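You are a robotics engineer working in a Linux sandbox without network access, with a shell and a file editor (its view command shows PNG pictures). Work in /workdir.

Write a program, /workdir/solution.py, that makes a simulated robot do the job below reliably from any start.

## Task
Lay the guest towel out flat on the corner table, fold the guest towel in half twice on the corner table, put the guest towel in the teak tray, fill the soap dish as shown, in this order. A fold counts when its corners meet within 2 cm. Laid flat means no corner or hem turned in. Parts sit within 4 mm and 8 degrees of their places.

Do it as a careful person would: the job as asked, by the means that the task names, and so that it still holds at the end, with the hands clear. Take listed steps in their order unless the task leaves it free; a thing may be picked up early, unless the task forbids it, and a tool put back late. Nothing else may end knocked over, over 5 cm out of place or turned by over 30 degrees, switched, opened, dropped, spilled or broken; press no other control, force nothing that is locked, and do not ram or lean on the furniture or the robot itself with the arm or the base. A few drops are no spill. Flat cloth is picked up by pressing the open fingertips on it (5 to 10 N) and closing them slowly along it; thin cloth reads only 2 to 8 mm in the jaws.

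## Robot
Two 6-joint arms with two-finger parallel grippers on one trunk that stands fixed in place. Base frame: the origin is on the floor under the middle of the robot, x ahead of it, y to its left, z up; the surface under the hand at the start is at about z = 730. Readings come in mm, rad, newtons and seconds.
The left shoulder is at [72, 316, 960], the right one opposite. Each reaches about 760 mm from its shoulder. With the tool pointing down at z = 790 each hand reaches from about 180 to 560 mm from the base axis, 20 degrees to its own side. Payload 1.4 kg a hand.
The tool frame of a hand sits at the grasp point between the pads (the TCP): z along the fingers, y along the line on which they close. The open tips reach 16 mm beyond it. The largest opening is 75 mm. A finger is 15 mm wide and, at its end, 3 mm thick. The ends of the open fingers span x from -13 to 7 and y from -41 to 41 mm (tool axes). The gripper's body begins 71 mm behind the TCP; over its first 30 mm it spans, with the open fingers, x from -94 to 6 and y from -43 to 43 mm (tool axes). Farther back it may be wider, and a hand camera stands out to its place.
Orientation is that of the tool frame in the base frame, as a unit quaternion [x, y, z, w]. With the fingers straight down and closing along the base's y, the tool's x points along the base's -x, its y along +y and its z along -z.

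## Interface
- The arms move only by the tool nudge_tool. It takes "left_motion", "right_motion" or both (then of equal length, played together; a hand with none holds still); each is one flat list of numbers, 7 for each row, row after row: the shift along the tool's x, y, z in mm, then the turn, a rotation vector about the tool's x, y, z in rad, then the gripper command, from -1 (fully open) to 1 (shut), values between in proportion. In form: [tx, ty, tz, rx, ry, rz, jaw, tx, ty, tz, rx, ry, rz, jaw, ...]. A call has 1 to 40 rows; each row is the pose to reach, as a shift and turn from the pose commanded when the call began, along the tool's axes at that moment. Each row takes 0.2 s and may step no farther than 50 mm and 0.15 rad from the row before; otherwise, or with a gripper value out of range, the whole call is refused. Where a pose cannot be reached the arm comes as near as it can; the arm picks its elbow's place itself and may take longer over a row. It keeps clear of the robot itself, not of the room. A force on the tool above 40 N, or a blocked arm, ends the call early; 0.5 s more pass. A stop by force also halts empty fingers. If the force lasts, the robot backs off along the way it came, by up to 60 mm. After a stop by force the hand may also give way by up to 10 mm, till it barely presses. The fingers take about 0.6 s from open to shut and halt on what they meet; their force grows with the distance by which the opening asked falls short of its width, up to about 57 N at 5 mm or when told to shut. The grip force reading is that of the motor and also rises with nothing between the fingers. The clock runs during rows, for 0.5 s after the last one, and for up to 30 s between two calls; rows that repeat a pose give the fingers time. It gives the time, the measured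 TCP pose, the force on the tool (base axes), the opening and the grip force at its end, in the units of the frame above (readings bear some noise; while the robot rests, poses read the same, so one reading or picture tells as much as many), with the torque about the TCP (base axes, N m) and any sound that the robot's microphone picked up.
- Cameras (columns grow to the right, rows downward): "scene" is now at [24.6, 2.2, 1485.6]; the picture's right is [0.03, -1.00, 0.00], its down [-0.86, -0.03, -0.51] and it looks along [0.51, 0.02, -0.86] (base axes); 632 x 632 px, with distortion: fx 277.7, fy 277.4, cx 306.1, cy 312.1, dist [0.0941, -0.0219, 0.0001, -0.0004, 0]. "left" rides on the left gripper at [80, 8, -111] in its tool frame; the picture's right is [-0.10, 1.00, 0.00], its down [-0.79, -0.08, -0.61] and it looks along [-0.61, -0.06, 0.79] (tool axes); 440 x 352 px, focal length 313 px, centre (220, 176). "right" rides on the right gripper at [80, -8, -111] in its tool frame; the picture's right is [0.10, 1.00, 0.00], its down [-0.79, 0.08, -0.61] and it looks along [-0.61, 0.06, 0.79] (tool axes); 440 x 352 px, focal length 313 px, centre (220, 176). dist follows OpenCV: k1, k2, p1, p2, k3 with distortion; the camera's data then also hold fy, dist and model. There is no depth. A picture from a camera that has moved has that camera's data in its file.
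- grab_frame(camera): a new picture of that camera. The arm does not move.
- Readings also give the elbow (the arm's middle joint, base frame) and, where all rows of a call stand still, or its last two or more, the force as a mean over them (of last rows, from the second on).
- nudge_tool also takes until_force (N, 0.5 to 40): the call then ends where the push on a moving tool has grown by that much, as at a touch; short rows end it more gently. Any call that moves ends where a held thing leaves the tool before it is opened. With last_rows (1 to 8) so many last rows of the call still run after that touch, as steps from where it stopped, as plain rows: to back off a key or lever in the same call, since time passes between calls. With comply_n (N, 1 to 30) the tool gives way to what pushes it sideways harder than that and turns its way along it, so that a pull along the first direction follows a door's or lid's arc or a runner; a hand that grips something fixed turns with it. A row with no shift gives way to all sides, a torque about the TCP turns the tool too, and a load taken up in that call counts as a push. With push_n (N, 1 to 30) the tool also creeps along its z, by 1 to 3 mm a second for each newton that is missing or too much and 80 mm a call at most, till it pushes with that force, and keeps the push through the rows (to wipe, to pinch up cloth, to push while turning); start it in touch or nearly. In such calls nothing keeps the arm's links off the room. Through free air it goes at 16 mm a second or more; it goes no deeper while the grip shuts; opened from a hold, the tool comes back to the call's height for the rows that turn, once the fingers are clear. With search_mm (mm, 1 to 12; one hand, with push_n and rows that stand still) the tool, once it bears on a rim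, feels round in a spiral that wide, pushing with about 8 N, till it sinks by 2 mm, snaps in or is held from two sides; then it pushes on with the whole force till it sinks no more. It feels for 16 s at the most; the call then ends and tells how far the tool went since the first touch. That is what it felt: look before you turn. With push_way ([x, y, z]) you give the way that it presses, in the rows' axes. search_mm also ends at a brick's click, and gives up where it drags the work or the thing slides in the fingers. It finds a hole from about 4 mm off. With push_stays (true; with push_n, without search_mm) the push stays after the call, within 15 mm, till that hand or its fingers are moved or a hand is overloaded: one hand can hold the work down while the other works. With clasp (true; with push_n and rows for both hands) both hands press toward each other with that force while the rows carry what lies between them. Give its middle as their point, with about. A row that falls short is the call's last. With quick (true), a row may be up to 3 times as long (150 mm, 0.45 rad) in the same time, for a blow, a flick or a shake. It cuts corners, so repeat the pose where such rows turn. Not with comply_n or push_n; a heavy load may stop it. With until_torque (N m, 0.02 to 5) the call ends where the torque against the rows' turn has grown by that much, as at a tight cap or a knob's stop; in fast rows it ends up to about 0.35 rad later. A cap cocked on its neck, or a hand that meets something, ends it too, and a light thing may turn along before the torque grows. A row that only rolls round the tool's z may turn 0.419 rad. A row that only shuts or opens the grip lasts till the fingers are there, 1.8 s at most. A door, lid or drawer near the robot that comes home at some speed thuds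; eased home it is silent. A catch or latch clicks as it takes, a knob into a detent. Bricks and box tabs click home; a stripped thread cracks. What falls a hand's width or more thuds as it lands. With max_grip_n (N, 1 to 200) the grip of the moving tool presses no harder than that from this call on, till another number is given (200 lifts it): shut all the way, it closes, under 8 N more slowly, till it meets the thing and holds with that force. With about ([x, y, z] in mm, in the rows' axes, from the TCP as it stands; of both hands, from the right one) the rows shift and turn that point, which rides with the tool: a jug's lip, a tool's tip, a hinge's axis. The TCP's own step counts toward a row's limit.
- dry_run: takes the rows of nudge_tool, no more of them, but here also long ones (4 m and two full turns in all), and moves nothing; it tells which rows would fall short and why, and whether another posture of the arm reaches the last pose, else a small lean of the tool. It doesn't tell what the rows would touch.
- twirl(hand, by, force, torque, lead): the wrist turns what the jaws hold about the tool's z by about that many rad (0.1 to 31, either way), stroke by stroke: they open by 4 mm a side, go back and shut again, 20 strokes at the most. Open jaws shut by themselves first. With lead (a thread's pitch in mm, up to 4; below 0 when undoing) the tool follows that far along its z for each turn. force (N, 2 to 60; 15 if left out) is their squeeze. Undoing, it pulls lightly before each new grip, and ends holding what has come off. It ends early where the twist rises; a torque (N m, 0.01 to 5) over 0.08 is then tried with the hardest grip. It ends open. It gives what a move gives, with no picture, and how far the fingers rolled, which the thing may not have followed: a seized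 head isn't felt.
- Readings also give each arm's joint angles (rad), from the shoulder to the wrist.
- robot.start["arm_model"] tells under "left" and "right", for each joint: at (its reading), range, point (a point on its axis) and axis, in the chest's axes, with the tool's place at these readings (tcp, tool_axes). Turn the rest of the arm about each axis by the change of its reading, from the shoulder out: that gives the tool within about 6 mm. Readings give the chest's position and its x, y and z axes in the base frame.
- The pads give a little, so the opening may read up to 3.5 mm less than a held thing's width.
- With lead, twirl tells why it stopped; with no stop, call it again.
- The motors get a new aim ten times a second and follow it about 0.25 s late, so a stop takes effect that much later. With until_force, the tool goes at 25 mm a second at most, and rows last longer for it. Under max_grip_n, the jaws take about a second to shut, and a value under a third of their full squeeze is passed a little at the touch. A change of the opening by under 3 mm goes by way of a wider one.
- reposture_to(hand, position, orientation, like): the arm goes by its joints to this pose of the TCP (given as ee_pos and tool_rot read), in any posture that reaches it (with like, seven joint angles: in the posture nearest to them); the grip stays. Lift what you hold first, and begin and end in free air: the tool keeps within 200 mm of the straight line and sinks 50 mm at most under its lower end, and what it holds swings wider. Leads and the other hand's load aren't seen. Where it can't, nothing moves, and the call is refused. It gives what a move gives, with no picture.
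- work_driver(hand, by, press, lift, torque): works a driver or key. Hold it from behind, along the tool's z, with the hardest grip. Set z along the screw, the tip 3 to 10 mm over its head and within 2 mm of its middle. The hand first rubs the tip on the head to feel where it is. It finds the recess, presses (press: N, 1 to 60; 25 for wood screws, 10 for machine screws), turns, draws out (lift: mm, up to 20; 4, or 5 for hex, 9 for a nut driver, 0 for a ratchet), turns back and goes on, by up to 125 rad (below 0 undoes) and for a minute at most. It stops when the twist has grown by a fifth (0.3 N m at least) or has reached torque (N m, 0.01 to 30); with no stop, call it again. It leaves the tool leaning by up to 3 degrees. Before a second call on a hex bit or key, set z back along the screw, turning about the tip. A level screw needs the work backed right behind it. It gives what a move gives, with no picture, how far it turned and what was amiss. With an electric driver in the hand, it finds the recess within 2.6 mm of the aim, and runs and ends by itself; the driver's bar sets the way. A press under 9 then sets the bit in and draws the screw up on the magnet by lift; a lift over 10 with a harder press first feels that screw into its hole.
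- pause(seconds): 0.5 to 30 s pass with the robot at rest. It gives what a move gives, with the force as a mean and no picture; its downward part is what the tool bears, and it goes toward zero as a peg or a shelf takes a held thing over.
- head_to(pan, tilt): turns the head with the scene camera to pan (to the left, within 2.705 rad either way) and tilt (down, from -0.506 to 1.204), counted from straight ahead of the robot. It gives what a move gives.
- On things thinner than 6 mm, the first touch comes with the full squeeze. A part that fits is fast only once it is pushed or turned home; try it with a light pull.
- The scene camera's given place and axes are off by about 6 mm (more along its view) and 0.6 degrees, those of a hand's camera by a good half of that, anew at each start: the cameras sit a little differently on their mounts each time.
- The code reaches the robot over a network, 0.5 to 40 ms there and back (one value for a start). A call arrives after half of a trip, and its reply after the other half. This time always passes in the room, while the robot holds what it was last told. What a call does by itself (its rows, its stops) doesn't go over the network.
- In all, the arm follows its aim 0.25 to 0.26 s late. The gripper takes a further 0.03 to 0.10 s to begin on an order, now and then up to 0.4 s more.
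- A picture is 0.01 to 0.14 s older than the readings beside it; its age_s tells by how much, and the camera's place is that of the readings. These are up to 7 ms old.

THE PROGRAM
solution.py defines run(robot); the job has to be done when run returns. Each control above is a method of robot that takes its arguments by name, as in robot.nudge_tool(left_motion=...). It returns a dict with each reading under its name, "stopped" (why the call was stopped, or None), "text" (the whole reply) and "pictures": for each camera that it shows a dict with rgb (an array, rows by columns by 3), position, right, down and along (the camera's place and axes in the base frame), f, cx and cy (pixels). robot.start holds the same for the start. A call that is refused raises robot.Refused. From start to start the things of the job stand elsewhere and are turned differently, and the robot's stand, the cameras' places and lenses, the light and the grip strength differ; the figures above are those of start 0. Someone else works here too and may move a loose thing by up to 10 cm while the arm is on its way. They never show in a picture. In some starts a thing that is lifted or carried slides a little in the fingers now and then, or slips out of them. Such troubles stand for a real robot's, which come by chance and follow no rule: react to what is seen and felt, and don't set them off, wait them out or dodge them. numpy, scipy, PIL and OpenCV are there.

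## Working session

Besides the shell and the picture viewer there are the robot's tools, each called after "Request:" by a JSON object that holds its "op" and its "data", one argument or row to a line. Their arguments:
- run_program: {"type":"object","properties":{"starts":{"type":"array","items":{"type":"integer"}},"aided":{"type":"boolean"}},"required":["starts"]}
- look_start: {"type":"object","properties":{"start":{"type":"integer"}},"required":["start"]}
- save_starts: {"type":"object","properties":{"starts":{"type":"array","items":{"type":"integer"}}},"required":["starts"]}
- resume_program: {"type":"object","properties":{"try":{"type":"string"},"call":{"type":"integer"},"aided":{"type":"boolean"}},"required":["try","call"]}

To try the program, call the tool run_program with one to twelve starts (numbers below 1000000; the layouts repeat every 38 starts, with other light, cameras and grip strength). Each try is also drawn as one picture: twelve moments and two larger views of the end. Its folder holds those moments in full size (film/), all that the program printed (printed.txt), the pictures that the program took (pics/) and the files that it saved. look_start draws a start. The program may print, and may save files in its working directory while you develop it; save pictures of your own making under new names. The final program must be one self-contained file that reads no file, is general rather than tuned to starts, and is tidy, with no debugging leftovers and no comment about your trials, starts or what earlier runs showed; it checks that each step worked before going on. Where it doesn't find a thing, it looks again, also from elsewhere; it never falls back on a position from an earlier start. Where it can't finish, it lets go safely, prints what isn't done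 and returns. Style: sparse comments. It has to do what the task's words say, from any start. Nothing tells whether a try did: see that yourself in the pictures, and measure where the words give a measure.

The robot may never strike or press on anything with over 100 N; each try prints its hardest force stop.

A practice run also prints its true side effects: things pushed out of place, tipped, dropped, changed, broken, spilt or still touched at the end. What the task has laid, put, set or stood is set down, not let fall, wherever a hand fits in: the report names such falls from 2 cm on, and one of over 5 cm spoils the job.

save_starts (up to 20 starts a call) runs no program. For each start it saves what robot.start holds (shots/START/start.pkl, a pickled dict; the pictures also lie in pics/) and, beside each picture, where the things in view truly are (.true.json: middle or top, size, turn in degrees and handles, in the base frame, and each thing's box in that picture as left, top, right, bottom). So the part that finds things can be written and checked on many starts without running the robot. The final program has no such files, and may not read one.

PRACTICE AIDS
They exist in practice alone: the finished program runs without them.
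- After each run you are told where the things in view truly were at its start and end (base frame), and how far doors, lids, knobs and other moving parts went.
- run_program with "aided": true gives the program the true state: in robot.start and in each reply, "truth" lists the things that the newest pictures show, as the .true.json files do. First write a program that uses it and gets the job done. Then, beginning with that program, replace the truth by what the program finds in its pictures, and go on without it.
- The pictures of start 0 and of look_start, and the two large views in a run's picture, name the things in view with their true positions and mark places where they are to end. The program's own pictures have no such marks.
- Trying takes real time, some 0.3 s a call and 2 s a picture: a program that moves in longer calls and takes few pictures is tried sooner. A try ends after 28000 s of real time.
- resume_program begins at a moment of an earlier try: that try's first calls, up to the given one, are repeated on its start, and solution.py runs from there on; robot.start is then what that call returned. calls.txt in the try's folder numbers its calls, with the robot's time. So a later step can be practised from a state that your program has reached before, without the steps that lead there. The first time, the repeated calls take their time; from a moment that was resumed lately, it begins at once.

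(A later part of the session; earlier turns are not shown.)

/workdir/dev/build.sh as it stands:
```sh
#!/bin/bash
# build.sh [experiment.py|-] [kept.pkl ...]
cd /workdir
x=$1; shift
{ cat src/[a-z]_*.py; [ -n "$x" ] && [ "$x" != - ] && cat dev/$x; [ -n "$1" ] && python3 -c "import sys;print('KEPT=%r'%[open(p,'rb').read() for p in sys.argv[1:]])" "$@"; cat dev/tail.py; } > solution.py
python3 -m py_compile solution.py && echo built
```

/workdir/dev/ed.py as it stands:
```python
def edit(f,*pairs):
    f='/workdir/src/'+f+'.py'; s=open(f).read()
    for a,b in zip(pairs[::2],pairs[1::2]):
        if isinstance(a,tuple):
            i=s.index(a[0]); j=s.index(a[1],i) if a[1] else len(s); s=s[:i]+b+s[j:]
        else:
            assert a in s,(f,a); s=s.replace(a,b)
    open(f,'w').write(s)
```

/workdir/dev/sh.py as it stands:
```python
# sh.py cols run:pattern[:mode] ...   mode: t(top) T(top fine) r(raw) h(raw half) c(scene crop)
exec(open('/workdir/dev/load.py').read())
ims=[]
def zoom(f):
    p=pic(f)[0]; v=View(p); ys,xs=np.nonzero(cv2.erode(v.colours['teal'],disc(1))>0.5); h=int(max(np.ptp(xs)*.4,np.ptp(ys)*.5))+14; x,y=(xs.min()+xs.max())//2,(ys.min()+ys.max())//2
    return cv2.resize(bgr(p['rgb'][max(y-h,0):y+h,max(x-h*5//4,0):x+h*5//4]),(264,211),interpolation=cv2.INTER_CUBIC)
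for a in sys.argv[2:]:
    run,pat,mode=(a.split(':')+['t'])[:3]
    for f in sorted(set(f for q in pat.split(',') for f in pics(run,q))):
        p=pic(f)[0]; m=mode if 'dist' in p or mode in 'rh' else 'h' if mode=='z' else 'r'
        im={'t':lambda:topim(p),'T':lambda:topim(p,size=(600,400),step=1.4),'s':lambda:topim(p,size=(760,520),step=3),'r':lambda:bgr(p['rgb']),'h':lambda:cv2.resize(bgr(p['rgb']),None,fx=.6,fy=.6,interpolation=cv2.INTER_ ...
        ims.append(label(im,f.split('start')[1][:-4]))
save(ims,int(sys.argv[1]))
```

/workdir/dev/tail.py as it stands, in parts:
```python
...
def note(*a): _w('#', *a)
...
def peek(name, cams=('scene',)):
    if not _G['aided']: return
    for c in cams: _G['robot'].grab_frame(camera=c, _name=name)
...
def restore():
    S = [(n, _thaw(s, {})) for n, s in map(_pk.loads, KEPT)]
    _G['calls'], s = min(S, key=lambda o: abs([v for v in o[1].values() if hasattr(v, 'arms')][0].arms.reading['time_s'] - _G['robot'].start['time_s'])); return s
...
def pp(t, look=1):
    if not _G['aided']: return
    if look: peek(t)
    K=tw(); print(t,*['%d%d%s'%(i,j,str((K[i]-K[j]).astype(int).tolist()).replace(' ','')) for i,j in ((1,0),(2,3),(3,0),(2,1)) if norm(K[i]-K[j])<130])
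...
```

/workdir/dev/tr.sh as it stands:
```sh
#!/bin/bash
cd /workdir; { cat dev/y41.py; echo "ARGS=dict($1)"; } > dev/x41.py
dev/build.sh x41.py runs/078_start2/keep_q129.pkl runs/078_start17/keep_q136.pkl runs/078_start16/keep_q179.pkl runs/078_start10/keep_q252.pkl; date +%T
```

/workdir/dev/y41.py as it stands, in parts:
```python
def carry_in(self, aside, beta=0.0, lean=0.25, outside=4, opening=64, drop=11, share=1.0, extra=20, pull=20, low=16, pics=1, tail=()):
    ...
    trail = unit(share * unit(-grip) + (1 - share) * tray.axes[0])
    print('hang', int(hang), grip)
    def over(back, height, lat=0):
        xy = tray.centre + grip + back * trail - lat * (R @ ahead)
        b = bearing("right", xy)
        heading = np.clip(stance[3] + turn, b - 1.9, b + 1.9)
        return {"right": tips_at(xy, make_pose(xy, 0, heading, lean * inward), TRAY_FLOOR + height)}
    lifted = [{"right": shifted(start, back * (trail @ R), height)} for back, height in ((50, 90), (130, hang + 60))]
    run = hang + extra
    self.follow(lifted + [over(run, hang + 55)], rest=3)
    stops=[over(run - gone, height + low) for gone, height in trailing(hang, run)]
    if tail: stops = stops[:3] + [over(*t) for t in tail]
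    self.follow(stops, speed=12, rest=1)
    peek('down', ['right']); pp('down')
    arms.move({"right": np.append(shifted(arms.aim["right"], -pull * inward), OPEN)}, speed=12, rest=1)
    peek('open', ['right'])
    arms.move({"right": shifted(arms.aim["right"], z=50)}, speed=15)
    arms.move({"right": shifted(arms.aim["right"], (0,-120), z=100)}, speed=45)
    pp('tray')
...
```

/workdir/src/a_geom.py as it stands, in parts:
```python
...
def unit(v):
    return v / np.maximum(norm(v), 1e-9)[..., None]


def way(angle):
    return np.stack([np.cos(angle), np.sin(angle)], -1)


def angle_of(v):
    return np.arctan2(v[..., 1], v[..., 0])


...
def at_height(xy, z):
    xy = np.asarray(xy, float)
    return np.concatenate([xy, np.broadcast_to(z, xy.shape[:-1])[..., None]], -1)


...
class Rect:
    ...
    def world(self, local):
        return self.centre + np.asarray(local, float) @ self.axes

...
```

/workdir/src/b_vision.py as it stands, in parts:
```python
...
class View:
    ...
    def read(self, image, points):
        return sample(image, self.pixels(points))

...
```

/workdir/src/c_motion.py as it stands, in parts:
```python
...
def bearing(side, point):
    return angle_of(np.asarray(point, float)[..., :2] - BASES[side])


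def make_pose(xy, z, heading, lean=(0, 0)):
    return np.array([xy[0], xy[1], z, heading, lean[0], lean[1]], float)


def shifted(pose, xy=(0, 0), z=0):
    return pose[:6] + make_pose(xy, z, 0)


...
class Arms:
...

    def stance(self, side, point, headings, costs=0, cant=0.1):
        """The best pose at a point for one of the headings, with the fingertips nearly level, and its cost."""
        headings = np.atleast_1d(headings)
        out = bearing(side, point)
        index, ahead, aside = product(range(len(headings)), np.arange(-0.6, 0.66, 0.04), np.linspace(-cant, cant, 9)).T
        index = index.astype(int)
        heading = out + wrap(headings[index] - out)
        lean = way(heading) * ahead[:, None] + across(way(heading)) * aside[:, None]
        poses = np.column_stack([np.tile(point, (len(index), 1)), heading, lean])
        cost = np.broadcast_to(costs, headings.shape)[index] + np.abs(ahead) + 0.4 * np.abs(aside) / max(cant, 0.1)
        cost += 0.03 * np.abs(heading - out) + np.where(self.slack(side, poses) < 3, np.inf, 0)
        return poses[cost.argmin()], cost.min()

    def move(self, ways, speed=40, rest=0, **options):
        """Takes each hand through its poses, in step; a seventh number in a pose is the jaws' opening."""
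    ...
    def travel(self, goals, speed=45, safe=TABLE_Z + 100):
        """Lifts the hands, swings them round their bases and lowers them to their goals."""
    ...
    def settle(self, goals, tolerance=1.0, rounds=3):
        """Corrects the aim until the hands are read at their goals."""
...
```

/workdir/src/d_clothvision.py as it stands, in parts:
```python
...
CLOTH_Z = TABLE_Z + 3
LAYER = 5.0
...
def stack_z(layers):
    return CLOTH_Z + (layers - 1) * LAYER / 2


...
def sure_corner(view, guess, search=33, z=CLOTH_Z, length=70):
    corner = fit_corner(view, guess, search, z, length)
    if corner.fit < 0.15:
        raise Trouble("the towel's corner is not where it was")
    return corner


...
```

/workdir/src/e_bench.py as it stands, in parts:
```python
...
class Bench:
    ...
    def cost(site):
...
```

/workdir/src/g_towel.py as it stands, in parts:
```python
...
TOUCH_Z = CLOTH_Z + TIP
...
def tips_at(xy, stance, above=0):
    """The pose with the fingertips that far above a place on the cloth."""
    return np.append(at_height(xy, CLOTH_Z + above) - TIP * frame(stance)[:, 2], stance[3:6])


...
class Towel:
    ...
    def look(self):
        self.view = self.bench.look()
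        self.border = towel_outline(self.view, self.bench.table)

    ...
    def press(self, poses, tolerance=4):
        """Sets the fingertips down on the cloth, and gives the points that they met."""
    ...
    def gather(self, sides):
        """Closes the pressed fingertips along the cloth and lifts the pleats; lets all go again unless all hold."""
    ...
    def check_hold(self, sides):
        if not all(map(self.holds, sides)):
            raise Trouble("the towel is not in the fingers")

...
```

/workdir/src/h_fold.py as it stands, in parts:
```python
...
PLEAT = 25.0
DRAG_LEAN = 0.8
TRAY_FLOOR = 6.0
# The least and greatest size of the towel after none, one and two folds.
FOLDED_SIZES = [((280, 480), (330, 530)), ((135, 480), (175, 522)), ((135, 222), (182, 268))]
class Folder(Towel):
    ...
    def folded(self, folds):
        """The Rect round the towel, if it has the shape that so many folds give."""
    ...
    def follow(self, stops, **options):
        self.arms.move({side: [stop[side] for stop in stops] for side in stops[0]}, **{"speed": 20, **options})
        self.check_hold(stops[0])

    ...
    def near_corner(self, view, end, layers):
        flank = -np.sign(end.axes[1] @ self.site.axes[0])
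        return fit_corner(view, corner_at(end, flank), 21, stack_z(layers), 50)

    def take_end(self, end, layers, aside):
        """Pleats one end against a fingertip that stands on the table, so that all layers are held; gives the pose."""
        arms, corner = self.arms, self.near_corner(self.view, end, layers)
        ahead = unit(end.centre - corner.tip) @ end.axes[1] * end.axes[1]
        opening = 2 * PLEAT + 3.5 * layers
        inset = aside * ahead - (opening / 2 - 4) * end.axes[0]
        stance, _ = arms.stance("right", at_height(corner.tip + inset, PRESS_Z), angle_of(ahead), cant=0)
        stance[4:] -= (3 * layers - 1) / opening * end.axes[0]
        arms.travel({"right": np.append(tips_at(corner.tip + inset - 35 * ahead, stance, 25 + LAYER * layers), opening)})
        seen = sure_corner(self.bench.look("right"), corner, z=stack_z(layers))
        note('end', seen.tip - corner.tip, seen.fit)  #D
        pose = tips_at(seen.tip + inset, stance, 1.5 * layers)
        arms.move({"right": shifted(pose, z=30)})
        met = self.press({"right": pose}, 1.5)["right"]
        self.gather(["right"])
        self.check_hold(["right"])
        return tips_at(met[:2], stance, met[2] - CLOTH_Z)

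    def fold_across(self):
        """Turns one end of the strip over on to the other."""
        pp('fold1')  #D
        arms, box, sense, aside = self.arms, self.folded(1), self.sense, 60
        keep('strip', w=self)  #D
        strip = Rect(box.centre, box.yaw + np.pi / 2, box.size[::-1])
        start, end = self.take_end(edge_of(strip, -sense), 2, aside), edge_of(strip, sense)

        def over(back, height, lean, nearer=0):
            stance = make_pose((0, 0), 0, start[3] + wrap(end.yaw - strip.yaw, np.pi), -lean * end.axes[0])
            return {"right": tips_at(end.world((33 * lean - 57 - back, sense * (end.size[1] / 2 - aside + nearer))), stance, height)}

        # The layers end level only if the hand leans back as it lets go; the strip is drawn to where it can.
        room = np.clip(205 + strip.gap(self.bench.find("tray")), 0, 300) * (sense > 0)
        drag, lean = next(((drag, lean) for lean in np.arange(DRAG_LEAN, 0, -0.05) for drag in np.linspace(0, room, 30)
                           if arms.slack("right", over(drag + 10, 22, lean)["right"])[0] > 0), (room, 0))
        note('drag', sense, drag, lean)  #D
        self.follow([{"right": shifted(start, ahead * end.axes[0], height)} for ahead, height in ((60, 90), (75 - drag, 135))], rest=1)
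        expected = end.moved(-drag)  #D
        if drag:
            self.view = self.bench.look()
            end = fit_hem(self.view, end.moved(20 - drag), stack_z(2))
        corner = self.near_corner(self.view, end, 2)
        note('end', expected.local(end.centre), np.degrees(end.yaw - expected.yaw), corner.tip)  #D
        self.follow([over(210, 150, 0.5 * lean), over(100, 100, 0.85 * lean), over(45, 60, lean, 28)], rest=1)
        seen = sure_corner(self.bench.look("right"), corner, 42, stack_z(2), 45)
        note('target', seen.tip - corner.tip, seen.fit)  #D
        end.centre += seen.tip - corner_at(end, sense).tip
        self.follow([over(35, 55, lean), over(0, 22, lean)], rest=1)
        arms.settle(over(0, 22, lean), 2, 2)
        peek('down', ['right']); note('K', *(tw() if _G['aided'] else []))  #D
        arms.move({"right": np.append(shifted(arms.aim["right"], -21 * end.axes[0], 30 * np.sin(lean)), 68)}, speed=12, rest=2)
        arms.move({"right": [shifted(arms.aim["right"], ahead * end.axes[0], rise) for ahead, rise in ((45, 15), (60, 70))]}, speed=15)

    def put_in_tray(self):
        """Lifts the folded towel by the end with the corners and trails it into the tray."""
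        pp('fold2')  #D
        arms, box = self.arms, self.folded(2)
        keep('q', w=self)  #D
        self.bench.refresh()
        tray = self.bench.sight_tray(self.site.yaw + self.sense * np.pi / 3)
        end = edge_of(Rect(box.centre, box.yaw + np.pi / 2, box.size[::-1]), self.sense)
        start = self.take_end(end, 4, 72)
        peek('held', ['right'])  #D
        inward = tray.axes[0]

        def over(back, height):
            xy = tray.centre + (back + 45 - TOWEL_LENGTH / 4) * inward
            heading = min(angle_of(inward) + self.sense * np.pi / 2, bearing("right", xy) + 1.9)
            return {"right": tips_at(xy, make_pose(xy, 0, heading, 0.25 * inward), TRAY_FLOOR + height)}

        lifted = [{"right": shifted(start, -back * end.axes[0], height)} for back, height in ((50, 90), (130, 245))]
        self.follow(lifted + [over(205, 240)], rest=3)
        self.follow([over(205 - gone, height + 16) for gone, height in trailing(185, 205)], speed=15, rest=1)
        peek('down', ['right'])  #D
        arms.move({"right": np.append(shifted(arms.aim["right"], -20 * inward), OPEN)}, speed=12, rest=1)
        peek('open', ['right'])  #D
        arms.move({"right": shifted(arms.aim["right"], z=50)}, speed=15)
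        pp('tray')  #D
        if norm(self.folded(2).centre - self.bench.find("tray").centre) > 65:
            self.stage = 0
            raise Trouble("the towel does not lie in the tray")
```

View /workdir/v/s.png

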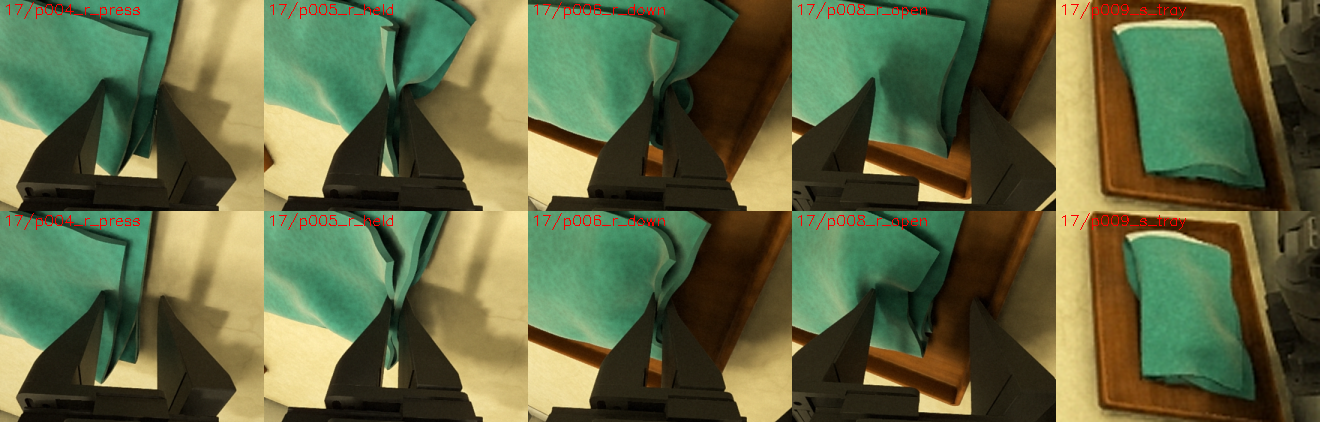

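```bash
cd /workdir; dev/tr.sh "aside=66,opening=53,outside=13,drop=16,lean=0.35,pull=10,share=0,tail=[(0,60,0),(0,40,8),(0,14,0)]"
```

```text
built
13:59:07
```

Request:
{"op": "resume_program", "data": {
  "try": "078_start17",
  "call": 136,
  "aided": true
}}

```text
start 17: the program ran to its end; ended at 313 s after 23 calls; force stops 0; side effects: none; picture: runs/086_start17/film.png
truly, at the start (base frame, mm): guest towel middle [376.0, 196.0, 753.0], its own corners [[378.0, 302.0, 733.0], [349.0, 139.0, 733.0], [409.0, 27.0, 733.0], [420.0, 320.0, 733.0]], 23% lying open; corner table top [495.0, 80.0, 730.0], turned -90.0 degrees; vanity tray top [439.0, -254.0, 736.0], turned -74.0 degrees; soap drainer middle [289.0, 532.0, 741.0], turned 136.0 degrees; soap bar middle [341.0, 408.0, 740.0], turned -4.0 degrees; dish lid middle [541.0, 511.0, 756.0], turned -94.0 degrees; soap dish middle [432.0, 470.0, 738.0], turned -90.0 degrees; teak tray middle [439.0, -254.0, 744.0], turned -74.0 degrees
truly, at the end (base frame, mm): guest towel middle [427.0, -365.0, 749.0], its own corners [[312.0, -439.0, 739.0], [308.0, -438.0, 754.0], [322.0, -420.0, 768.0], [333.0, -396.0, 739.0]], 26% lying open; corner table top [495.0, 80.0, 730.0], turned -90.0 degrees; vanity tray top [440.0, -347.0, 736.0], turned -89.0 degrees; soap drainer middle [289.0, 532.0, 741.0], turned 136.0 degrees; soap bar middle [341.0, 408.0, 740.0], turned -4.0 degrees; dish lid middle [541.0, 511.0, 756.0], turned -94.0 degrees; teak tray middle [440.0, -347.0, 744.0], turned -89.0 degrees
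q 10[2,3,7] 23[16,-5,21] 30[6,-4,-5] 21[20,-12,9]
gap 8.1
hang 211 [-83.5 -25.3]
down 10[5,-3,19] 23[5,-20,38] 30[18,34,-14] 21[18,17,5]
tray 10[-4,1,15] 23[-11,-24,29] 30[21,43,0] 21[14,18,14]
calls 159 sim 313.1 real 129
```

```bash
cd /workdir; dev/tr.sh "aside=66,opening=59,outside=13,drop=18,lean=0.35,pull=10,share=0,tail=[(0,60,0),(0,40,8),(0,14,0)]"
```

```text
built
14:02:04
```

Request:
{"op": "resume_program", "data": {
  "try": "078_start17",
  "call": 136,
  "aided": true
}}

```text
start 17: the program ran to its end; ended at 318 s after 23 calls; force stops 0; side effects: none; picture: runs/087_start17/film.png
truly, at the start (base frame, mm): guest towel middle [376.0, 196.0, 753.0], its own corners [[378.0, 302.0, 733.0], [349.0, 139.0, 733.0], [409.0, 27.0, 733.0], [420.0, 320.0, 733.0]], 23% lying open; corner table top [495.0, 80.0, 730.0], turned -90.0 degrees; vanity tray top [439.0, -254.0, 736.0], turned -74.0 degrees; soap drainer middle [289.0, 532.0, 741.0], turned 136.0 degrees; soap bar middle [341.0, 408.0, 740.0], turned -4.0 degrees; dish lid middle [541.0, 511.0, 756.0], turned -94.0 degrees; soap dish middle [432.0, 470.0, 738.0], turned -90.0 degrees; teak tray middle [439.0, -254.0, 744.0], turned -74.0 degrees
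truly, at the end (base frame, mm): guest towel middle [421.0, -358.0, 749.0], its own corners [[314.0, -447.0, 739.0], [308.0, -444.0, 754.0], [319.0, -421.0, 768.0], [318.0, -410.0, 739.0]], 26% lying open; corner table top [495.0, 80.0, 730.0], turned -90.0 degrees; vanity tray top [440.0, -347.0, 736.0], turned -89.0 degrees; soap drainer middle [289.0, 532.0, 741.0], turned 136.0 degrees; soap bar middle [341.0, 408.0, 740.0], turned -4.0 degrees; dish lid middle [541.0, 511.0, 756.0], turned -94.0 degrees; teak tray middle [440.0, -347.0, 744.0], turned -89.0 degrees
q 10[2,3,7] 23[16,-5,21] 30[6,-4,-5] 21[20,-12,9]
gap 9.7
hang 208 [-80.4 -25.5]
down 10[0,-16,28] 23[24,-17,50] 30[8,20,-4] 21[32,19,18]
tray 10[-6,3,15] 23[1,-11,29] 30[4,37,0] 21[11,23,14]
calls 159 sim 318.0 real 153
```

```bash
cd /workdir; python3 dev/t41.py 08{6,7}_start17; python3 dev/sh.py 5 08{6,7}_start17:press,held,r_down,open,tray:z
```

```text
== 086_start17
r_press      along [20 24 27 15] lat [56 62 60 39] z [ 3  8 14 24] g 52.9 tip z 38 pairs [ 7  3 24 17]
r_held       along [23 26  4 -4] lat [54 60 65 43] z [34 42 65 60] g 8.1 tip z 38 pairs [ 6 22 23 29]
r_down       along [20 39 34 16] lat [25 59 62 45] z [ 9 23 42 47] g 8.1 tip z 27 pairs [38  5 24 20]
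r_open       along [20 42 46 32] lat [24 66 66 48] z [ 9  9 25 38] g 75.1 tip z 27 pairs [47  3 23 26]
s_tray       along [20 42 46 32] lat [24 66 65 48] z [ 9  9 24 38] g 75.1 tip z 27 pairs [47  4 22 26]
== 087_start17
r_press      along [25 29 31 19] lat [57 63 61 40] z [ 3  8 14 24] g 59.4 tip z 35 pairs [ 7  2 23 17]
r_held       along [36 40 36  4] lat [42 53 61 43] z [25 36 48 63] g 9.7 tip z 35 pairs [11  8 36 31]
r_down       along [30 39 39  7] lat [26 46 62 44] z [ 9 13 41 59] g 8.9 tip z 24 pairs [21 16 37 29]
r_open       along [34 42 46 35] lat [33 69 68 46] z [ 9  9 23 39] g 75.1 tip z 24 pairs [36  4 24 12]
s_tray       along [35 41 46 35] lat [35 72 69 46] z [ 9  9 24 38] g 75.1 tip z 24 pairs [37  6 25 11]
```

View /workdir/v/s.png

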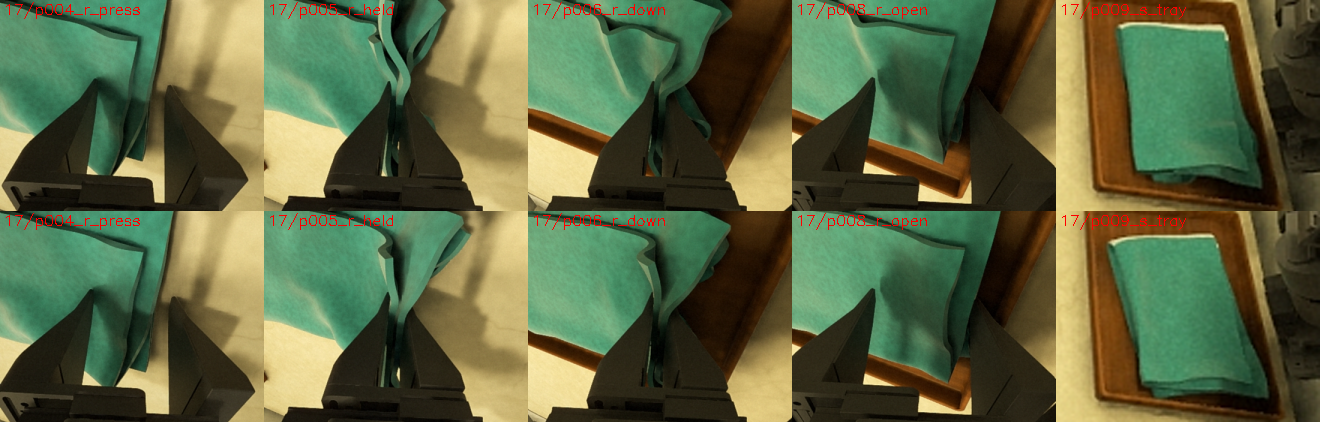

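```bash
cd /workdir; python3 - <<'E'
s=open('dev/y41.py').read()
s=s.replace("def over(back, height, lat=0):","def over(back, height, lat=0, lean=lean):")
a=s.index("    run = hang + extra"); b=s.index("    peek('down'")
s=s[:a]+"""    for l,k in zip(lifted,(0.5,1)): l['right'][4:] -= k*(tail[0][3]-0.3)*out
    self.follow(lifted + [over(*tail[0])], rest=3); peek('hang')
    self.follow([over(*t) for t in tail[1:4]], speed=14); peek('hangmid')
    self.follow([over(*t) for t in tail[4:]], speed=12, rest=1)
"""+s[b:]
s=s.replace("; pp('down')","")
open('dev/y41.py','w').write(s)
E
dev/tr.sh "aside=42,opening=50,outside=12,drop=16,pull=10,share=0,tail=[(220,270,-45,.7),(190,215,-45,.7),(110,180,-45,.7),(40,120,-45,.6),(10,80,-20,.5),(0,40,12,.4),(0,14,0,.35)]"
```

```text
built
14:05:54
```

Request:
{"op": "resume_program", "data": {
  "try": "078_start17",
  "call": 136,
  "aided": true
}}

```text
start 17: the program ran to its end; ended at 319 s after 27 calls; force stops 0; side effects: none; picture: runs/088_start17/film.png
truly, at the start (base frame, mm): guest towel middle [376.0, 196.0, 753.0], its own corners [[378.0, 302.0, 733.0], [349.0, 139.0, 733.0], [409.0, 27.0, 733.0], [420.0, 320.0, 733.0]], 23% lying open; corner table top [495.0, 80.0, 730.0], turned -90.0 degrees; vanity tray top [439.0, -254.0, 736.0], turned -74.0 degrees; soap drainer middle [289.0, 532.0, 741.0], turned 136.0 degrees; soap bar middle [341.0, 408.0, 740.0], turned -4.0 degrees; dish lid middle [541.0, 511.0, 756.0], turned -94.0 degrees; soap dish middle [432.0, 470.0, 738.0], turned -90.0 degrees; teak tray middle [439.0, -254.0, 744.0], turned -74.0 degrees
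truly, at the end (base frame, mm): guest towel middle [434.0, -356.0, 748.0], its own corners [[329.0, -450.0, 744.0], [327.0, -450.0, 749.0], [334.0, -433.0, 762.0], [332.0, -443.0, 739.0]], 26% lying open; corner table top [495.0, 80.0, 730.0], turned -90.0 degrees; vanity tray top [440.0, -347.0, 736.0], turned -89.0 degrees; soap drainer middle [289.0, 532.0, 741.0], turned 136.0 degrees; soap bar middle [341.0, 408.0, 740.0], turned -4.0 degrees; dish lid middle [541.0, 511.0, 756.0], turned -94.0 degrees; teak tray middle [440.0, -347.0, 744.0], turned -89.0 degrees
q 10[2,3,7] 23[16,-5,21] 30[6,-4,-5] 21[20,-12,9]
gap 7.8
hang 222 [-82.8 -49.2]
tray 10[-2,0,5] 23[2,10,23] 30[3,7,-5] 21[7,17,13]
calls 163 sim 319.3 real 175
```

```bash
cd /workdir; dev/tr.sh "aside=52,opening=50,outside=12,drop=16,pull=10,share=0,tail=[(220,270,-35,-.5),(190,215,-35,-.5),(110,180,-35,-.4),(40,120,-35,-.2),(10,80,-15,0),(0,45,15,.1),(0,14,0,.3)]"
```

```text
built
14:09:39
```

Request:
{"op": "resume_program", "data": {
  "try": "078_start17",
  "call": 136,
  "aided": true
}}

```text
start 17: the program ran to its end; ended at 318 s after 24 calls; force stops 0; side effects: none; picture: runs/089_start17/film.png
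truly, at the start (base frame, mm): guest towel middle [376.0, 196.0, 753.0], its own corners [[378.0, 302.0, 733.0], [349.0, 139.0, 733.0], [409.0, 27.0, 733.0], [420.0, 320.0, 733.0]], 23% lying open; corner table top [495.0, 80.0, 730.0], turned -90.0 degrees; vanity tray top [439.0, -254.0, 736.0], turned -74.0 degrees; soap drainer middle [289.0, 532.0, 741.0], turned 136.0 degrees; soap bar middle [341.0, 408.0, 740.0], turned -4.0 degrees; dish lid middle [541.0, 511.0, 756.0], turned -94.0 degrees; soap dish middle [432.0, 470.0, 738.0], turned -90.0 degrees; teak tray middle [439.0, -254.0, 744.0], turned -74.0 degrees
truly, at the end (base frame, mm): guest towel middle [424.0, -359.0, 748.0], its own corners [[313.0, -447.0, 742.0], [314.0, -446.0, 750.0], [347.0, -422.0, 766.0], [311.0, -438.0, 739.0]], 26% lying open; corner table top [495.0, 80.0, 730.0], turned -90.0 degrees; vanity tray top [440.0, -347.0, 736.0], turned -89.0 degrees; soap drainer middle [289.0, 532.0, 741.0], turned 136.0 degrees; soap bar middle [341.0, 408.0, 740.0], turned -4.0 degrees; dish lid middle [541.0, 511.0, 756.0], turned -94.0 degrees; teak tray middle [440.0, -347.0, 744.0], turned -89.0 degrees
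q 10[2,3,7] 23[16,-5,21] 30[6,-4,-5] 21[20,-12,9]
gap 8.4
hang 217 [-83.4 -39.2]
tray 10[1,1,8] 23[36,16,27] 30[-2,9,-3] 21[33,24,16]
calls 160 sim 317.7 real 207
```

```bash
cd /workdir; python3 dev/t41.py 08{8,9}_start17; grep -h -B1 hang runs/08[89]_start17/log.txt; python3 dev/sh.py 6 08{8,9}_start17:held,hang,r_down,open,tray:z
```

```text
== 088_start17
r_press      along [15 18 21  8] lat [36 42 39 19] z [ 3  8 15 22] g 50.0 tip z 40 pairs [ 6  4 23 18]
r_held       along [19 19  6 -4] lat [32 41 37 20] z [33 41 64 54] g 7.8 tip z 40 pairs [ 9 13 19 25]
r_down       along [22 25  5 -3] lat [30 39 37 19] z [18 28 59 49] g 7.6 tip z 28 pairs [ 9 20 19 27]
r_open       along [25 28 30 22] lat [44 51 51 34] z [ 9 14 19 32] g 74.8 tip z 28 pairs [ 7  2 18 10]
s_tray       along [25 28 30 22] lat [44 51 51 34] z [ 9 14 19 32] g 74.8 tip z 28 pairs [ 7  2 18 10]
== 089_start17
r_press      along [19 23 26 14] lat [46 51 49 29] z [ 3  8 14 22] g 50.2 tip z 40 pairs [ 6  3 23 17]
r_held       along [25 27  9 -6] lat [35 42 43 23] z [33 41 66 56] g 8.4 tip z 40 pairs [ 7 18 25 33]
r_down       along [31 29 16 -9] lat [34 38 41 20] z [24 27 51 44] g 8.1 tip z 22 pairs [ 4 13 33 42]
r_open       along [37 35 34 -7] lat [50 60 59 23] z [ 9 12 20 39] g 75.1 tip z 22 pairs [10  1 54 51]
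s_tray       along [37 35 34  0] lat [52 61 60 37] z [ 9 12 20 36] g 74.8 tip z 22 pairs [ 9  1 40 39]
153 t305  r n38 [ 554.9 -338.  1013.9] [92 38  2] F [-2  0  0] g 7.8
154 pic p006_s_hang [[535,-370,990],[550,-379,1025],[559,-360,1019],[533,-356,991]] 0.09 1025.0
155 t310  r n19 [ 378.  -347.7  869.9] [92 34  2] F [ 1  0 -1] g 7.8
156 pic p007_s_hangmid [[357,-375,847],[375,-389,881],[384,-370,875],[359,-369,845]] 0.21 881.0
--
150 t304  r n38 [ 570.9 -336.2 1018.6] [92 18 -1] F [-2  0 -1] g 8.4
151 pic p006_s_hang [[545,-376,1008],[562,-379,1032],[582,-357,1024],[540,-363,1005]] 0.08 1032.0
152 t308  r n19 [ 397.9 -346.   873.5] [ 93 -11   0] F [5 1 0] g 8.1
153 pic p007_s_hangmid [[374,-390,868],[403,-390,885],[413,-367,872],[371,-383,867]] 0.19 885.0
```

View /workdir/v/s.png

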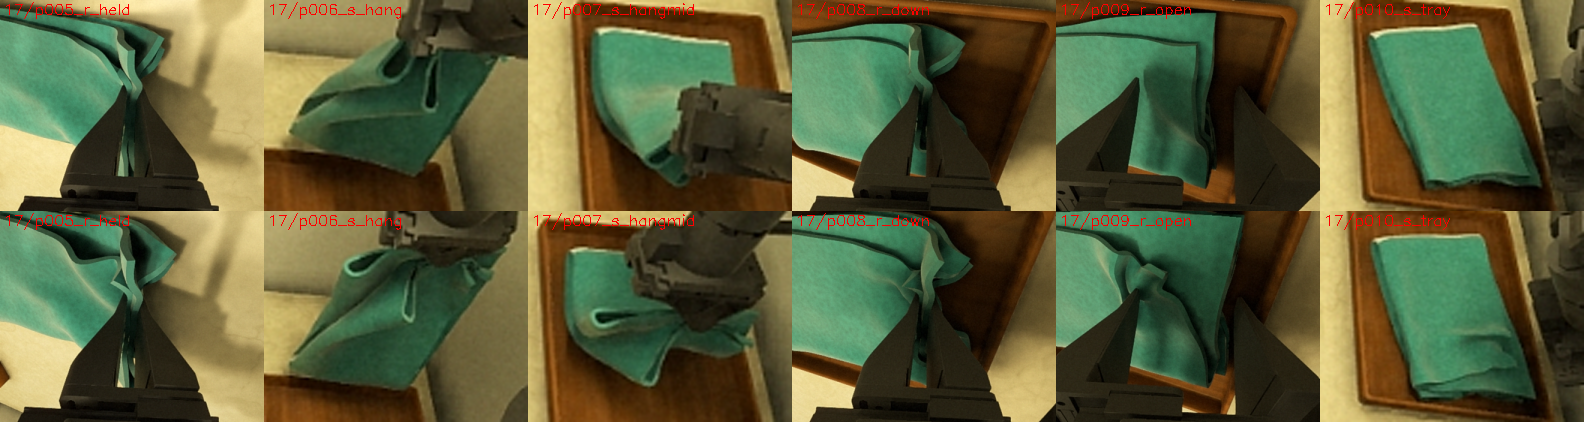

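```bash
cd /workdir; cp src/h_fold.py dev/old5_h_fold.py; python3 - <<'E'
exec(open('dev/ed.py').read())
edit('c_motion',
 'def stance(self, side, point, headings, costs=0, cant=0.1):\n        """The best pose at a point for one of the headings, with the fingertips nearly level, and its cost."""',
 'def stance(self, side, point, headings, costs=0, cant=0.1, lean=(0, 0)):\n        """The best pose at a point for one of the headings, within cant of that lean sideways, and its cost."""',
 'lean = way(heading) * ahead[:, None] + across', 'lean = lean + way(heading) * ahead[:, None] + across')
edit('h_fold',
 ('    def take_end(', '    def fold_across('),
'''    def take_end(self, end, layers, aside, bite):
        """Pinches one end against a fingertip that stands on the table, so that all layers are held; gives the pose."""
        arms, corner = self.arms, self.near_corner(self.view, end, layers)
        ahead = unit(end.centre - corner.tip) @ end.axes[1] * end.axes[1]
        opening, step = bite + 3 * layers, 5 * layers - 4
        inset = aside * ahead + (opening / 2 - bite) * end.axes[0]
        stance, _ = arms.stance("right", at_height(corner.tip + inset, TOUCH_Z), angle_of(ahead), cant=0, lean=-step / opening * end.axes[0])
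        arms.travel({"right": np.append(tips_at(corner.tip + inset + (32 - aside) * ahead, stance, 25 + LAYER * layers), opening)})
        seen = sure_corner(self.bench.look("right"), corner, z=stack_z(layers))
        note('end', seen.tip - corner.tip, seen.fit)  #D
        pose = tips_at(seen.tip + inset, stance, step / 2)
        arms.move({"right": shifted(pose, z=30)})
        met = self.press({"right": pose}, 1.5)["right"]
        peek('press', ['right'])  #D
        self.gather(["right"])
        peek('held', ['right'])  #D
        self.check_hold(["right"])
        return tips_at(met[:2], stance, met[2] - CLOTH_Z)

''',
 'arms, box, sense, aside = self.arms, self.folded(1), self.sense, 60','arms, box, sense, aside = self.arms, self.folded(1), self.sense, P["aside"]',
 '2, aside), edge_of','2, aside, P["bite"]), edge_of',
 '33 * lean - 57 - back','P["k"] * lean - P["off"] - back',
 'over(45, 60, lean, 28)','over(45, 60, lean, aside - 32)',
 ('        self.follow([over(35, 55, lean), over(0, 22, lean)], rest=1)','        arms.settle(over(0, 22'),
 '        self.follow([over(150, 130, 0.7 * lean, -10), over(70, 90, lean, -25), over(25, 50, lean, -5), over(0, 22, lean)], speed=14, rest=1)\n',
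 '-21 * end.axes[0], 30 * np.sin(lean)), 68)','P["pull"] * end.axes[0], (P["open"] / 2 - 4) * np.sin(lean)), P["open"])',
 'np.arange(DRAG_LEAN, 0','np.arange(P["lean"], 0',
 ('        start = self.take_end(end, 4, 72)',"        pp('tray')"),
'''        start = self.take_end(end, 4, 42, 38)
        inward = tray.axes[0]

        def over(back, aside, height, lean):
            xy = tray.world((back - 90, -self.sense * aside))
            heading = min(tray.yaw + self.sense * np.pi / 2, bearing("right", xy) + 1.9)
            return {"right": tips_at(xy, make_pose(xy, 0, heading, lean * inward), TRAY_FLOOR + height)}

        lifted = [{"right": make_pose(start[:2] - back * end.axes[0], start[2] + height, start[3], -lean * end.axes[0])}
                  for back, height, lean in ((50, 90, 0.5), (130, 280, 0.7))]
        self.follow(lifted + [over(225, -5, 270, 0.7)], rest=3)
        # The last stretch runs sideways, which draws out the flap that droops beside the fingers.
        self.follow([over(195, -5, 215, 0.7), over(110, -5, 180, 0.7), over(40, -5, 120, 0.6), over(10, 20, 80, 0.5),
                     over(0, 52, 40, 0.4), over(0, 40, 16, 0.4)], speed=13, rest=1)
        peek('down', ['right'])  #D
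        arms.move({"right": np.append(shifted(arms.aim["right"], -20 * inward, 4), 48)}, speed=12, rest=1)
        peek('open', ['right'])  #D
        arms.move({"right": shifted(arms.aim["right"], -15 * inward, 50)}, speed=15)
''',
 'DRAG_LEAN = 0.8\n','DRAG_LEAN = 0.8\nP = dict(aside=60, bite=53, k=33, off=57, pull=-21, open=68, lean=0.8)\n')
E
cat > dev/tr.sh <<'E'
#!/bin/bash
cd /workdir; cat > dev/x42.py <<F
def experiment(robot):
    w=restore()['w']; P.update($1); w.fold_across(); pp('fold2')
    if ${2:-0}: w.put_in_tray()
    else: w.arms.move({'right':shifted(w.arms.aim['right'],(0,-100),100)}); peek('q')
F
dev/build.sh x42.py runs/078_start2/keep_strip109.pkl runs/078_start17/keep_strip113.pkl; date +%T
E
dev/tr.sh "aside=44,bite=36,k=12,off=36,pull=0,open=48,lean=0.7" 1
```

```text
built
14:18:31
```

Request:
{"op": "resume_program", "data": {
  "try": "078_start2",
  "call": 109,
  "aided": true
}}

```text
start 2: the program ran to its end; ended at 313 s after 48 calls; force stops 0; side effects: none; picture: runs/090_start2/film.png
truly, at the start (base frame, mm): guest towel middle [342.0, -125.0, 753.0], its own corners [[376.0, -24.0, 733.0], [297.0, -169.0, 733.0], [317.0, -290.0, 733.0], [432.0, -25.0, 733.0]], 24% lying open; corner table top [495.0, -170.0, 730.0], turned -90.0 degrees; vanity tray top [424.0, -401.0, 736.0], turned -89.0 degrees; soap drainer middle [317.0, 299.0, 741.0], turned 66.0 degrees; soap bar middle [333.0, 147.0, 740.0], turned -42.0 degrees; dish lid middle [533.0, 249.0, 756.0], turned 95.0 degrees; soap dish middle [432.0, 220.0, 738.0], turned -90.0 degrees; teak tray middle [424.0, -401.0, 744.0], turned -89.0 degrees
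truly, at the end (base frame, mm): guest towel middle [399.0, -590.0, 748.0], its own corners [[300.0, -498.0, 751.0], [286.0, -500.0, 746.0], [290.0, -500.0, 739.0], [313.0, -519.0, 759.0]], 26% lying open; corner table top [495.0, -170.0, 730.0], turned -90.0 degrees; vanity tray top [416.0, -598.0, 736.0], turned -91.0 degrees; soap drainer middle [317.0, 299.0, 741.0], turned 66.0 degrees; soap bar middle [333.0, 147.0, 740.0], turned -42.0 degrees; dish lid middle [533.0, 249.0, 756.0], turned 95.0 degrees
fold1 30[11,5,-6] 21[4,-1,-7]
fold2 10[-3,-8,-5] 23[-15,-21,-24] 30[18,13,12] 21[6,0,-7]
fold2 10[-3,-8,-5] 23[-15,-21,-24] 30[18,13,12] 21[6,0,-7]
tray 10[-14,-2,-5] 23[-23,19,-20] 30[13,-21,8] 21[4,0,-7]
<run_path>.Trouble: the towel is out of shape
calls 157 sim 313.0 real 290
```

```bash
cd /workdir; r=$(ls runs | tail -1); python3 dev/t42.py $r; python3 dev/t41.py $r; grep -B1 r_held runs/$r/log.txt | cut -c1-100; python3 dev/sh.py 5 $r:press,held,r_down,fold2,open,tray:z
```

```text
090/2 s-1 F1 fix[-1  4] mov[-6 11] | F2 al[0,-8,-22] lat[6,4,-13] z[3,10,15,27] adj 25 max 29 | T al[4,-10,-24] lat[0,3,-17] z[9,16,21,29] adj 29 max 33
== 090_start2
r_press      along [26 26 18  4] lat [36 42 41 22] z [ 3 11 16 24] g 50.4 tip z 43 pairs [ 6  8 23 25]
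r_held       along [34 26 14 -1] lat [26 35 42 20] z [34 64 65 60] g 11.3 tip z 43 pairs [12 14 26 35]
r_down       along [30 18 13 -1] lat [24 25 37 18] z [18 56 52 47] g 9.9 tip z 28 pairs [12 12 23 30]
r_open       along [41 44 31 16] lat [44 44 47 25] z [ 9 16 21 29] g 48.1 tip z 28 pairs [ 3 14 26 32]
s_tray       along [41 45 31 17] lat [46 46 49 28] z [ 9 16 21 29] g 48.1 tip z 28 pairs [ 4 14 24 29]
121 t245  r n3 [326.6   6.9 780.9] [ -4  -2 -10] F [ 0  0 -1] g 4.4
122 pic p005_r_held
--
147 t291  r n3 [ 288.  -435.3  788. ] [-3 -1 21] F [ 0  0 -1] g 11.3
148 pic p015_r_held
```

View /workdir/v/s.png

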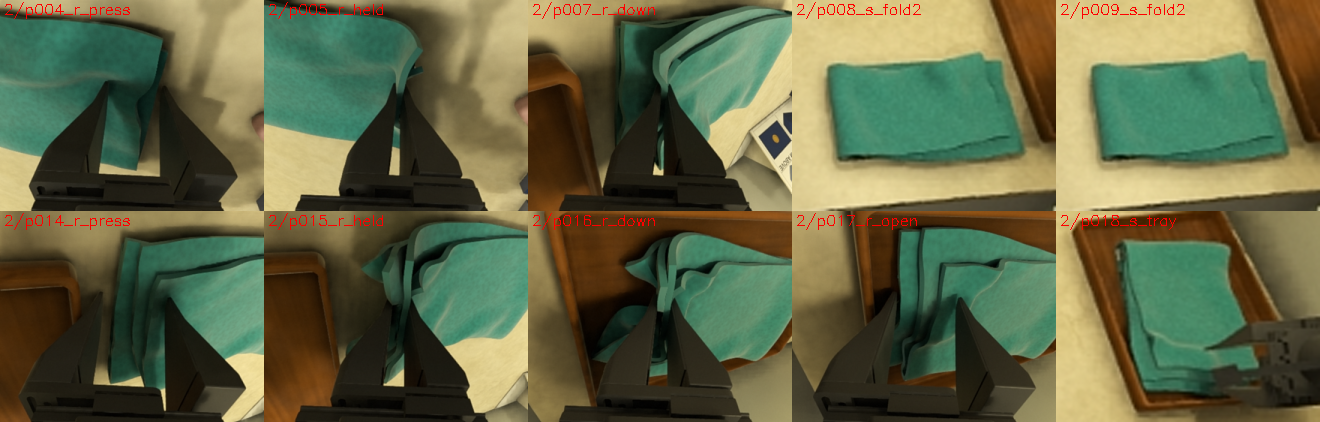

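```bash
cd /workdir; grep -E "^# (outline|target|end|drag)" runs/090_start2/log.txt; for s in 2 10 16 17; do grep "^# outline" runs/078_start$s/log.txt | tail -2; done; for s in 10 21; do echo == $s; grep -m1 -B7 -A1 "left the tool" runs/078_start$s/log.txt | cut -c1-215; done; echo == 31; grep -E "^#" runs/078_start31/log.txt | grep -v calib | cut -c1-140 | head -40
```

```text
# outline [ 334.4 -225.1] -4.16 [150.5 510.2] dent 15.39
# end [ 8.5 -1.2] 0.52
# drag -1 0.0 0.7
# end [0. 0.] 0.0 [ 246.8 -467.6]
# target [ 7. 25.] 0.44
# outline [ 324.2 -346.9] -2.29 [164. 262.] dent 15.26
# end [10.5 13.8] 0.48
# outline [ 400.4 -617.5] -12.64 [269.4 165.2] dent 24.49
# outline [ 320.9 -353. ] -2.29 [174.  257.6] dent 22.89
# outline [ 414.2 -620.8] 6.85 [247.  167.1] dent 31.95
# outline [ 306.9 -160.2] -1.78 [172.3 238.7] dent 21.21
# outline [ 417.6 -516. ] -6.88 [239.4 164.1] dent 12.82
# outline [431.8 -46.3] -0.57 [160. 244.] dent 14.23
# outline [ 524.6 -337.8] 3.37 [252.4 165. ] dent 18.78
# outline [318.5 -48. ] 0.29 [167.9 247.9] dent 22.77
# outline [ 430.1 -355.9] 1.47 [261.1 162.2] dent 16.23
== 10
# stretch 385.23 383.03
109 t178  l n1 [ 387.6   92.2 1065.9] [45 12 -7] F [ 3 -1  2] g 2.4 r n1 [ 391.7 -315.6 1068.5] [-30  15   0] F [1 0 1] g 4.4
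# stretch 410.23 407.83
110 t179  l n1 [ 387.3  101.6 1067.6] [45 12 -8] F [ 3 -3  2] g 2.4 r n1 [ 390.  -324.5 1067.9] [-30  15   2] F [-5  1 -5] g 4.4
# stretch 435.23 426.11
111 t180  l n1 [ 388.6  106.6 1069.1] [45 12 -9] F [ 0 -3 -1] g 2.4 r n1 [ 389.1 -329.8 1069.2] [-30  14   3] F [-1  3 -1] g 4.4
# stretch 460.23 436.4
112 t186  l n40 [ 519.8   99.8 1070.5] [ 45  27 -15] F [1 0 0] g 0.0 r n40 [ 518.9 -324.1 1062.8] [-30  30   0] F [-3  1 -2] g 4.4 !! stopped in row 28 (left hand): the held thing left the tool; the commanded pose i
113 t190  l n14 [ 256.3  102.  1002. ] [46  0  0] F [-2  2 -2] g 0.0 r n14 [ 265.6 -320.8 1001.5] [-29   4   2] F [-4 -1 -3] g 4.4
== 21
# stretch 371.76 369.12
107 t174  l n1 [ 381.5   27.1 1066.4] [ 45   9 -14] F [ 3 -2  3] g 4.8 r n1 [ 378.3 -367.7 1066.6] [-50  11 -10] F [2 1 1] g 4.2
# stretch 396.76 394.81
108 t175  l n1 [ 381.9   39.9 1066.8] [ 45   9 -14] F [ 2 -2  1] g 4.8 r n1 [ 379.2 -379.3 1066.3] [-50  11  -9] F [ 0  0 -1] g 4.2
# stretch 421.76 419.21
109 t175  l n1 [ 382.6   45.4 1069.9] [ 45  12 -10] F [-6  1 -4] g 4.8 r n1 [ 378.1 -384.7 1066.8] [-50  11  -7] F [-3  2 -3] g 4.2
# stretch 446.76 430.13
110 t181  l n40 [527.4  42.4 976.4] [ 45  17 -13] F [1 0 1] g 0.0 r n40 [ 524.6 -385.   979.5] [-51  13  -3] F [ 2 -1  2] g 4.2 !! stopped in row 23 (left hand): the held thing left the tool; the commanded pose is n
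111 t185  l n19 [305.4  41.5 971.7] [45 -1 -2] F [-2  1  1] g 0.0 r n19 [ 305.  -380.7  971.7] [-49  -2  -1] F [-5  1 -3] g 4.2
== 31
# outline [ 447.3 -337.6] 9.04 [163.8 306.4] dent 43.53
# outline [ 447.7 -337.4] 9.33 [163.7 306.3] dent 42.72
# tray seen [-12.6 -14.9  25. ] 0.38
# tray off [  -3.3 -140.     0.4]
# TROUBLE the tray did not slide to its place
# tray seen [ 14.8 -25.2  27.5] 0.47
# tray off [  -5.8 -145.     0.4]
# TROUBLE the tray did not slide to its place
# tray seen [ 16.9 -23.   22.2] 0.73
# tray off [  -6.3 -143.5    0.4]
# TROUBLE the tray did not slide to its place
# tray seen [-10.3 -16.9  25.1] 0.34
# tray off [ -10.7 -150.5    0.4]
# TROUBLE the tray did not slide to its place
# TROUBLE the tray did not slide to its place
# outline [ 447.4 -337.8] 9.11 [163.9 306.8] dent 43.77
# outline [ 447.7 -337.8] 9.33 [163.7 306.9] dent 43.03
# tray seen [ 16.4 -23.3  24.1] 0.34
# tray off [7.  5.5 0.1]
# grip lid 0.61 67.5 0.55
# locate lid [-4.6 -2.3 12.1] [ 2.4  1.4 -0.6] 0.43
# locate lid [ 2.6 -2.4 -1.6] [1.2 0.6 1. ] 0.56
# locate lid [-4.3  2.2  1.8] [-1.7 -0.9  1.5] 0.54
# down [ 2.7 -1.2] 7.93 true 
# pinch right [ 444.2 -498.6] seen [  3. -10.] fit 0.41 [-92.   92.9 -94.9  -0.   -0. ]
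# pinch left [ 306.8 -294.9] seen [  3.2 -30.8] fit 0.28 [ 83.1  74.6 -96.9  -1.5  34.8]
# EMPTY
# TROUBLE the towel's corner is not where it was
```

```bash
cd /workdir; grep "calib" runs/078_start31/log.txt; grep -A9 "tray seen" runs/078_start31/log.txt | cut -c1-130 | head -34; ls runs/078_start31/p0[01]*; python3 dev/sh.py 4 078_start31:001:r 078_start31:rim:r
```

```text
# calib left [ 1.4  3.9 -1.8] 0.65 [-0.5 -8.3  4.1] [-1.7  1.9]
# calib left [ 1.4  3.9 -1.8] 0.68 [ 0.7 -6.3  4.3] [-2.1  1.2]
# calib left [ 1.4  3.9 -1.8] 0.69 [-0.2 -5.5  4.1] [-2.2  1.4]
# calib right [-3.1 -0.6 -2.8] 0.43 [ 20.1 -30.9  20.5] [-4.7  3.4]
# calib right [-3.1 -0.6 -2.8] 0.84 [  7.  -24.5  15. ] [-4.8  1. ]
# calib right [-3.1 -0.6 -2.8] 0.78 [  8.9 -30.7  15.5] [-5.5  0.7]
# tray seen [-12.6 -14.9  25. ] 0.38
25 t48  r n8 [ 535.5 -590.1  783.1] [-26  17 -10] F [10 -6 -2] g 32.2
26 t49  r n1 [ 541.1 -590.8  788.3] [-26  18 -10] F [-12   5   1] g 32.2
27 t50  r n1 [ 541.4 -591.2  784.5] [-26  18 -11] F [ 3 -3  0] g 32.2
28 t51  r n3 [ 541.6 -591.8  782.7] [-26  19 -11] F [ 7 -5  8] g 32.2
29 pic p013_r_rim
30 t53  r n3 [ 545.7 -591.5  772. ] [-26  19 -11] F [ 1 -2  2] g 0.0
31 t55  r n3 [ 543.3 -594.7  764.3] [-26  19 -12] F [ 2 -2  1] g 31.9
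32 t58  r n15 [ 214.  -591.  1219.8] [-62  42 -81] F [0 0 3] g 32.0
33 pic p014_s [[442,-208,733],[400,-369,733],[447,-489,733],[500,-206,733]] 0.24 818.0
--
# tray seen [ 14.8 -25.2  27.5] 0.47
37 t66  r n8 [ 568.2 -595.2  793.2] [-25  22 -14] F [10 -6  0] g 32.2
38 t67  r n1 [ 570.2 -593.1  786.3] [-24  23 -13] F [-7  5 -1] g 32.2
39 t67  r n1 [ 571.4 -595.3  787.8] [-25  23 -14] F [ 9 -6  2] g 32.0
40 t68  r n3 [ 571.2 -594.7  784.9] [-25  23 -14] F [ 5 -5  8] g 32.0
41 pic p017_r_rim
42 t70  r n3 [ 570.6 -595.2  763.4] [-25  22 -15] F [-2  2  1] g 0.0
43 t72  r n3 [ 571.3 -600.1  765.1] [-25  23 -16] F [-4  2  1] g 31.9
44 t75  r n16 [ 214.6 -589.8 1217.5] [-62  42 -81] F [-1  0  0] g 32.0
45 pic p018_s [[442,-208,733],[400,-369,733],[447,-489,733],[500,-206,733]] 0.24 818.0
--
# tray seen [ 16.9 -23.   22.2] 0.73
49 t83  r n8 [ 573.8 -588.2  799.4] [-24  23 -15] F [-12   6   0] g 32.0
50 t84  r n1 [ 575.  -587.8  788.4] [-24  23 -15] F [-9  5  3] g 32.0
51 t84  r n1 [ 581.3 -592.2  794.2] [-24  25 -13] F [ 2 -2  2] g 32.0
52 t85  r n3 [ 575.5 -591.2  783.5] [-24  23 -12] F [-2  0 10] g 31.9
53 pic p021_r_rim
54 t87  r n3 [ 580.  -584.3  783.4] [-23  24 -11] F [0 1 8] g 0.0
55 t88  r n3 [ 579.5 -591.7  784.2] [-24  24 -13] F [-3  1  8] g 31.9
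56 t92  r n16 [ 216.1 -590.5 1214.5] [-62  42 -81] F [ 1 -2  3] g 32.0
57 pic p022_s [[442,-208,733],[400,-369,733],[447,-489,733],[500,-206,733]] 0.24 818.0
--
# tray seen [-10.3 -16.9  25.1] 0.34
runs/078_start31/p001_s.pkl
runs/078_start31/p002_s.pkl
runs/078_start31/p003_l.pkl
runs/078_start31/p004_l.pkl
runs/078_start31/p005_l.pkl
runs/078_start31/p006_r.pkl
runs/078_start31/p007_r.pkl
runs/078_start31/p008_r.pkl
runs/078_start31/p009_s.pkl
runs/078_start31/p010_s.pkl
runs/078_start31/p011_s.pkl
runs/078_start31/p012_r.pkl
runs/078_start31/p013_r_rim.pkl
runs/078_start31/p014_s.pkl
runs/078_start31/p015_s.pkl
runs/078_start31/p016_r.pkl
runs/078_start31/p017_r_rim.pkl
runs/078_start31/p018_s.pkl
runs/078_start31/p019_s.pkl
```

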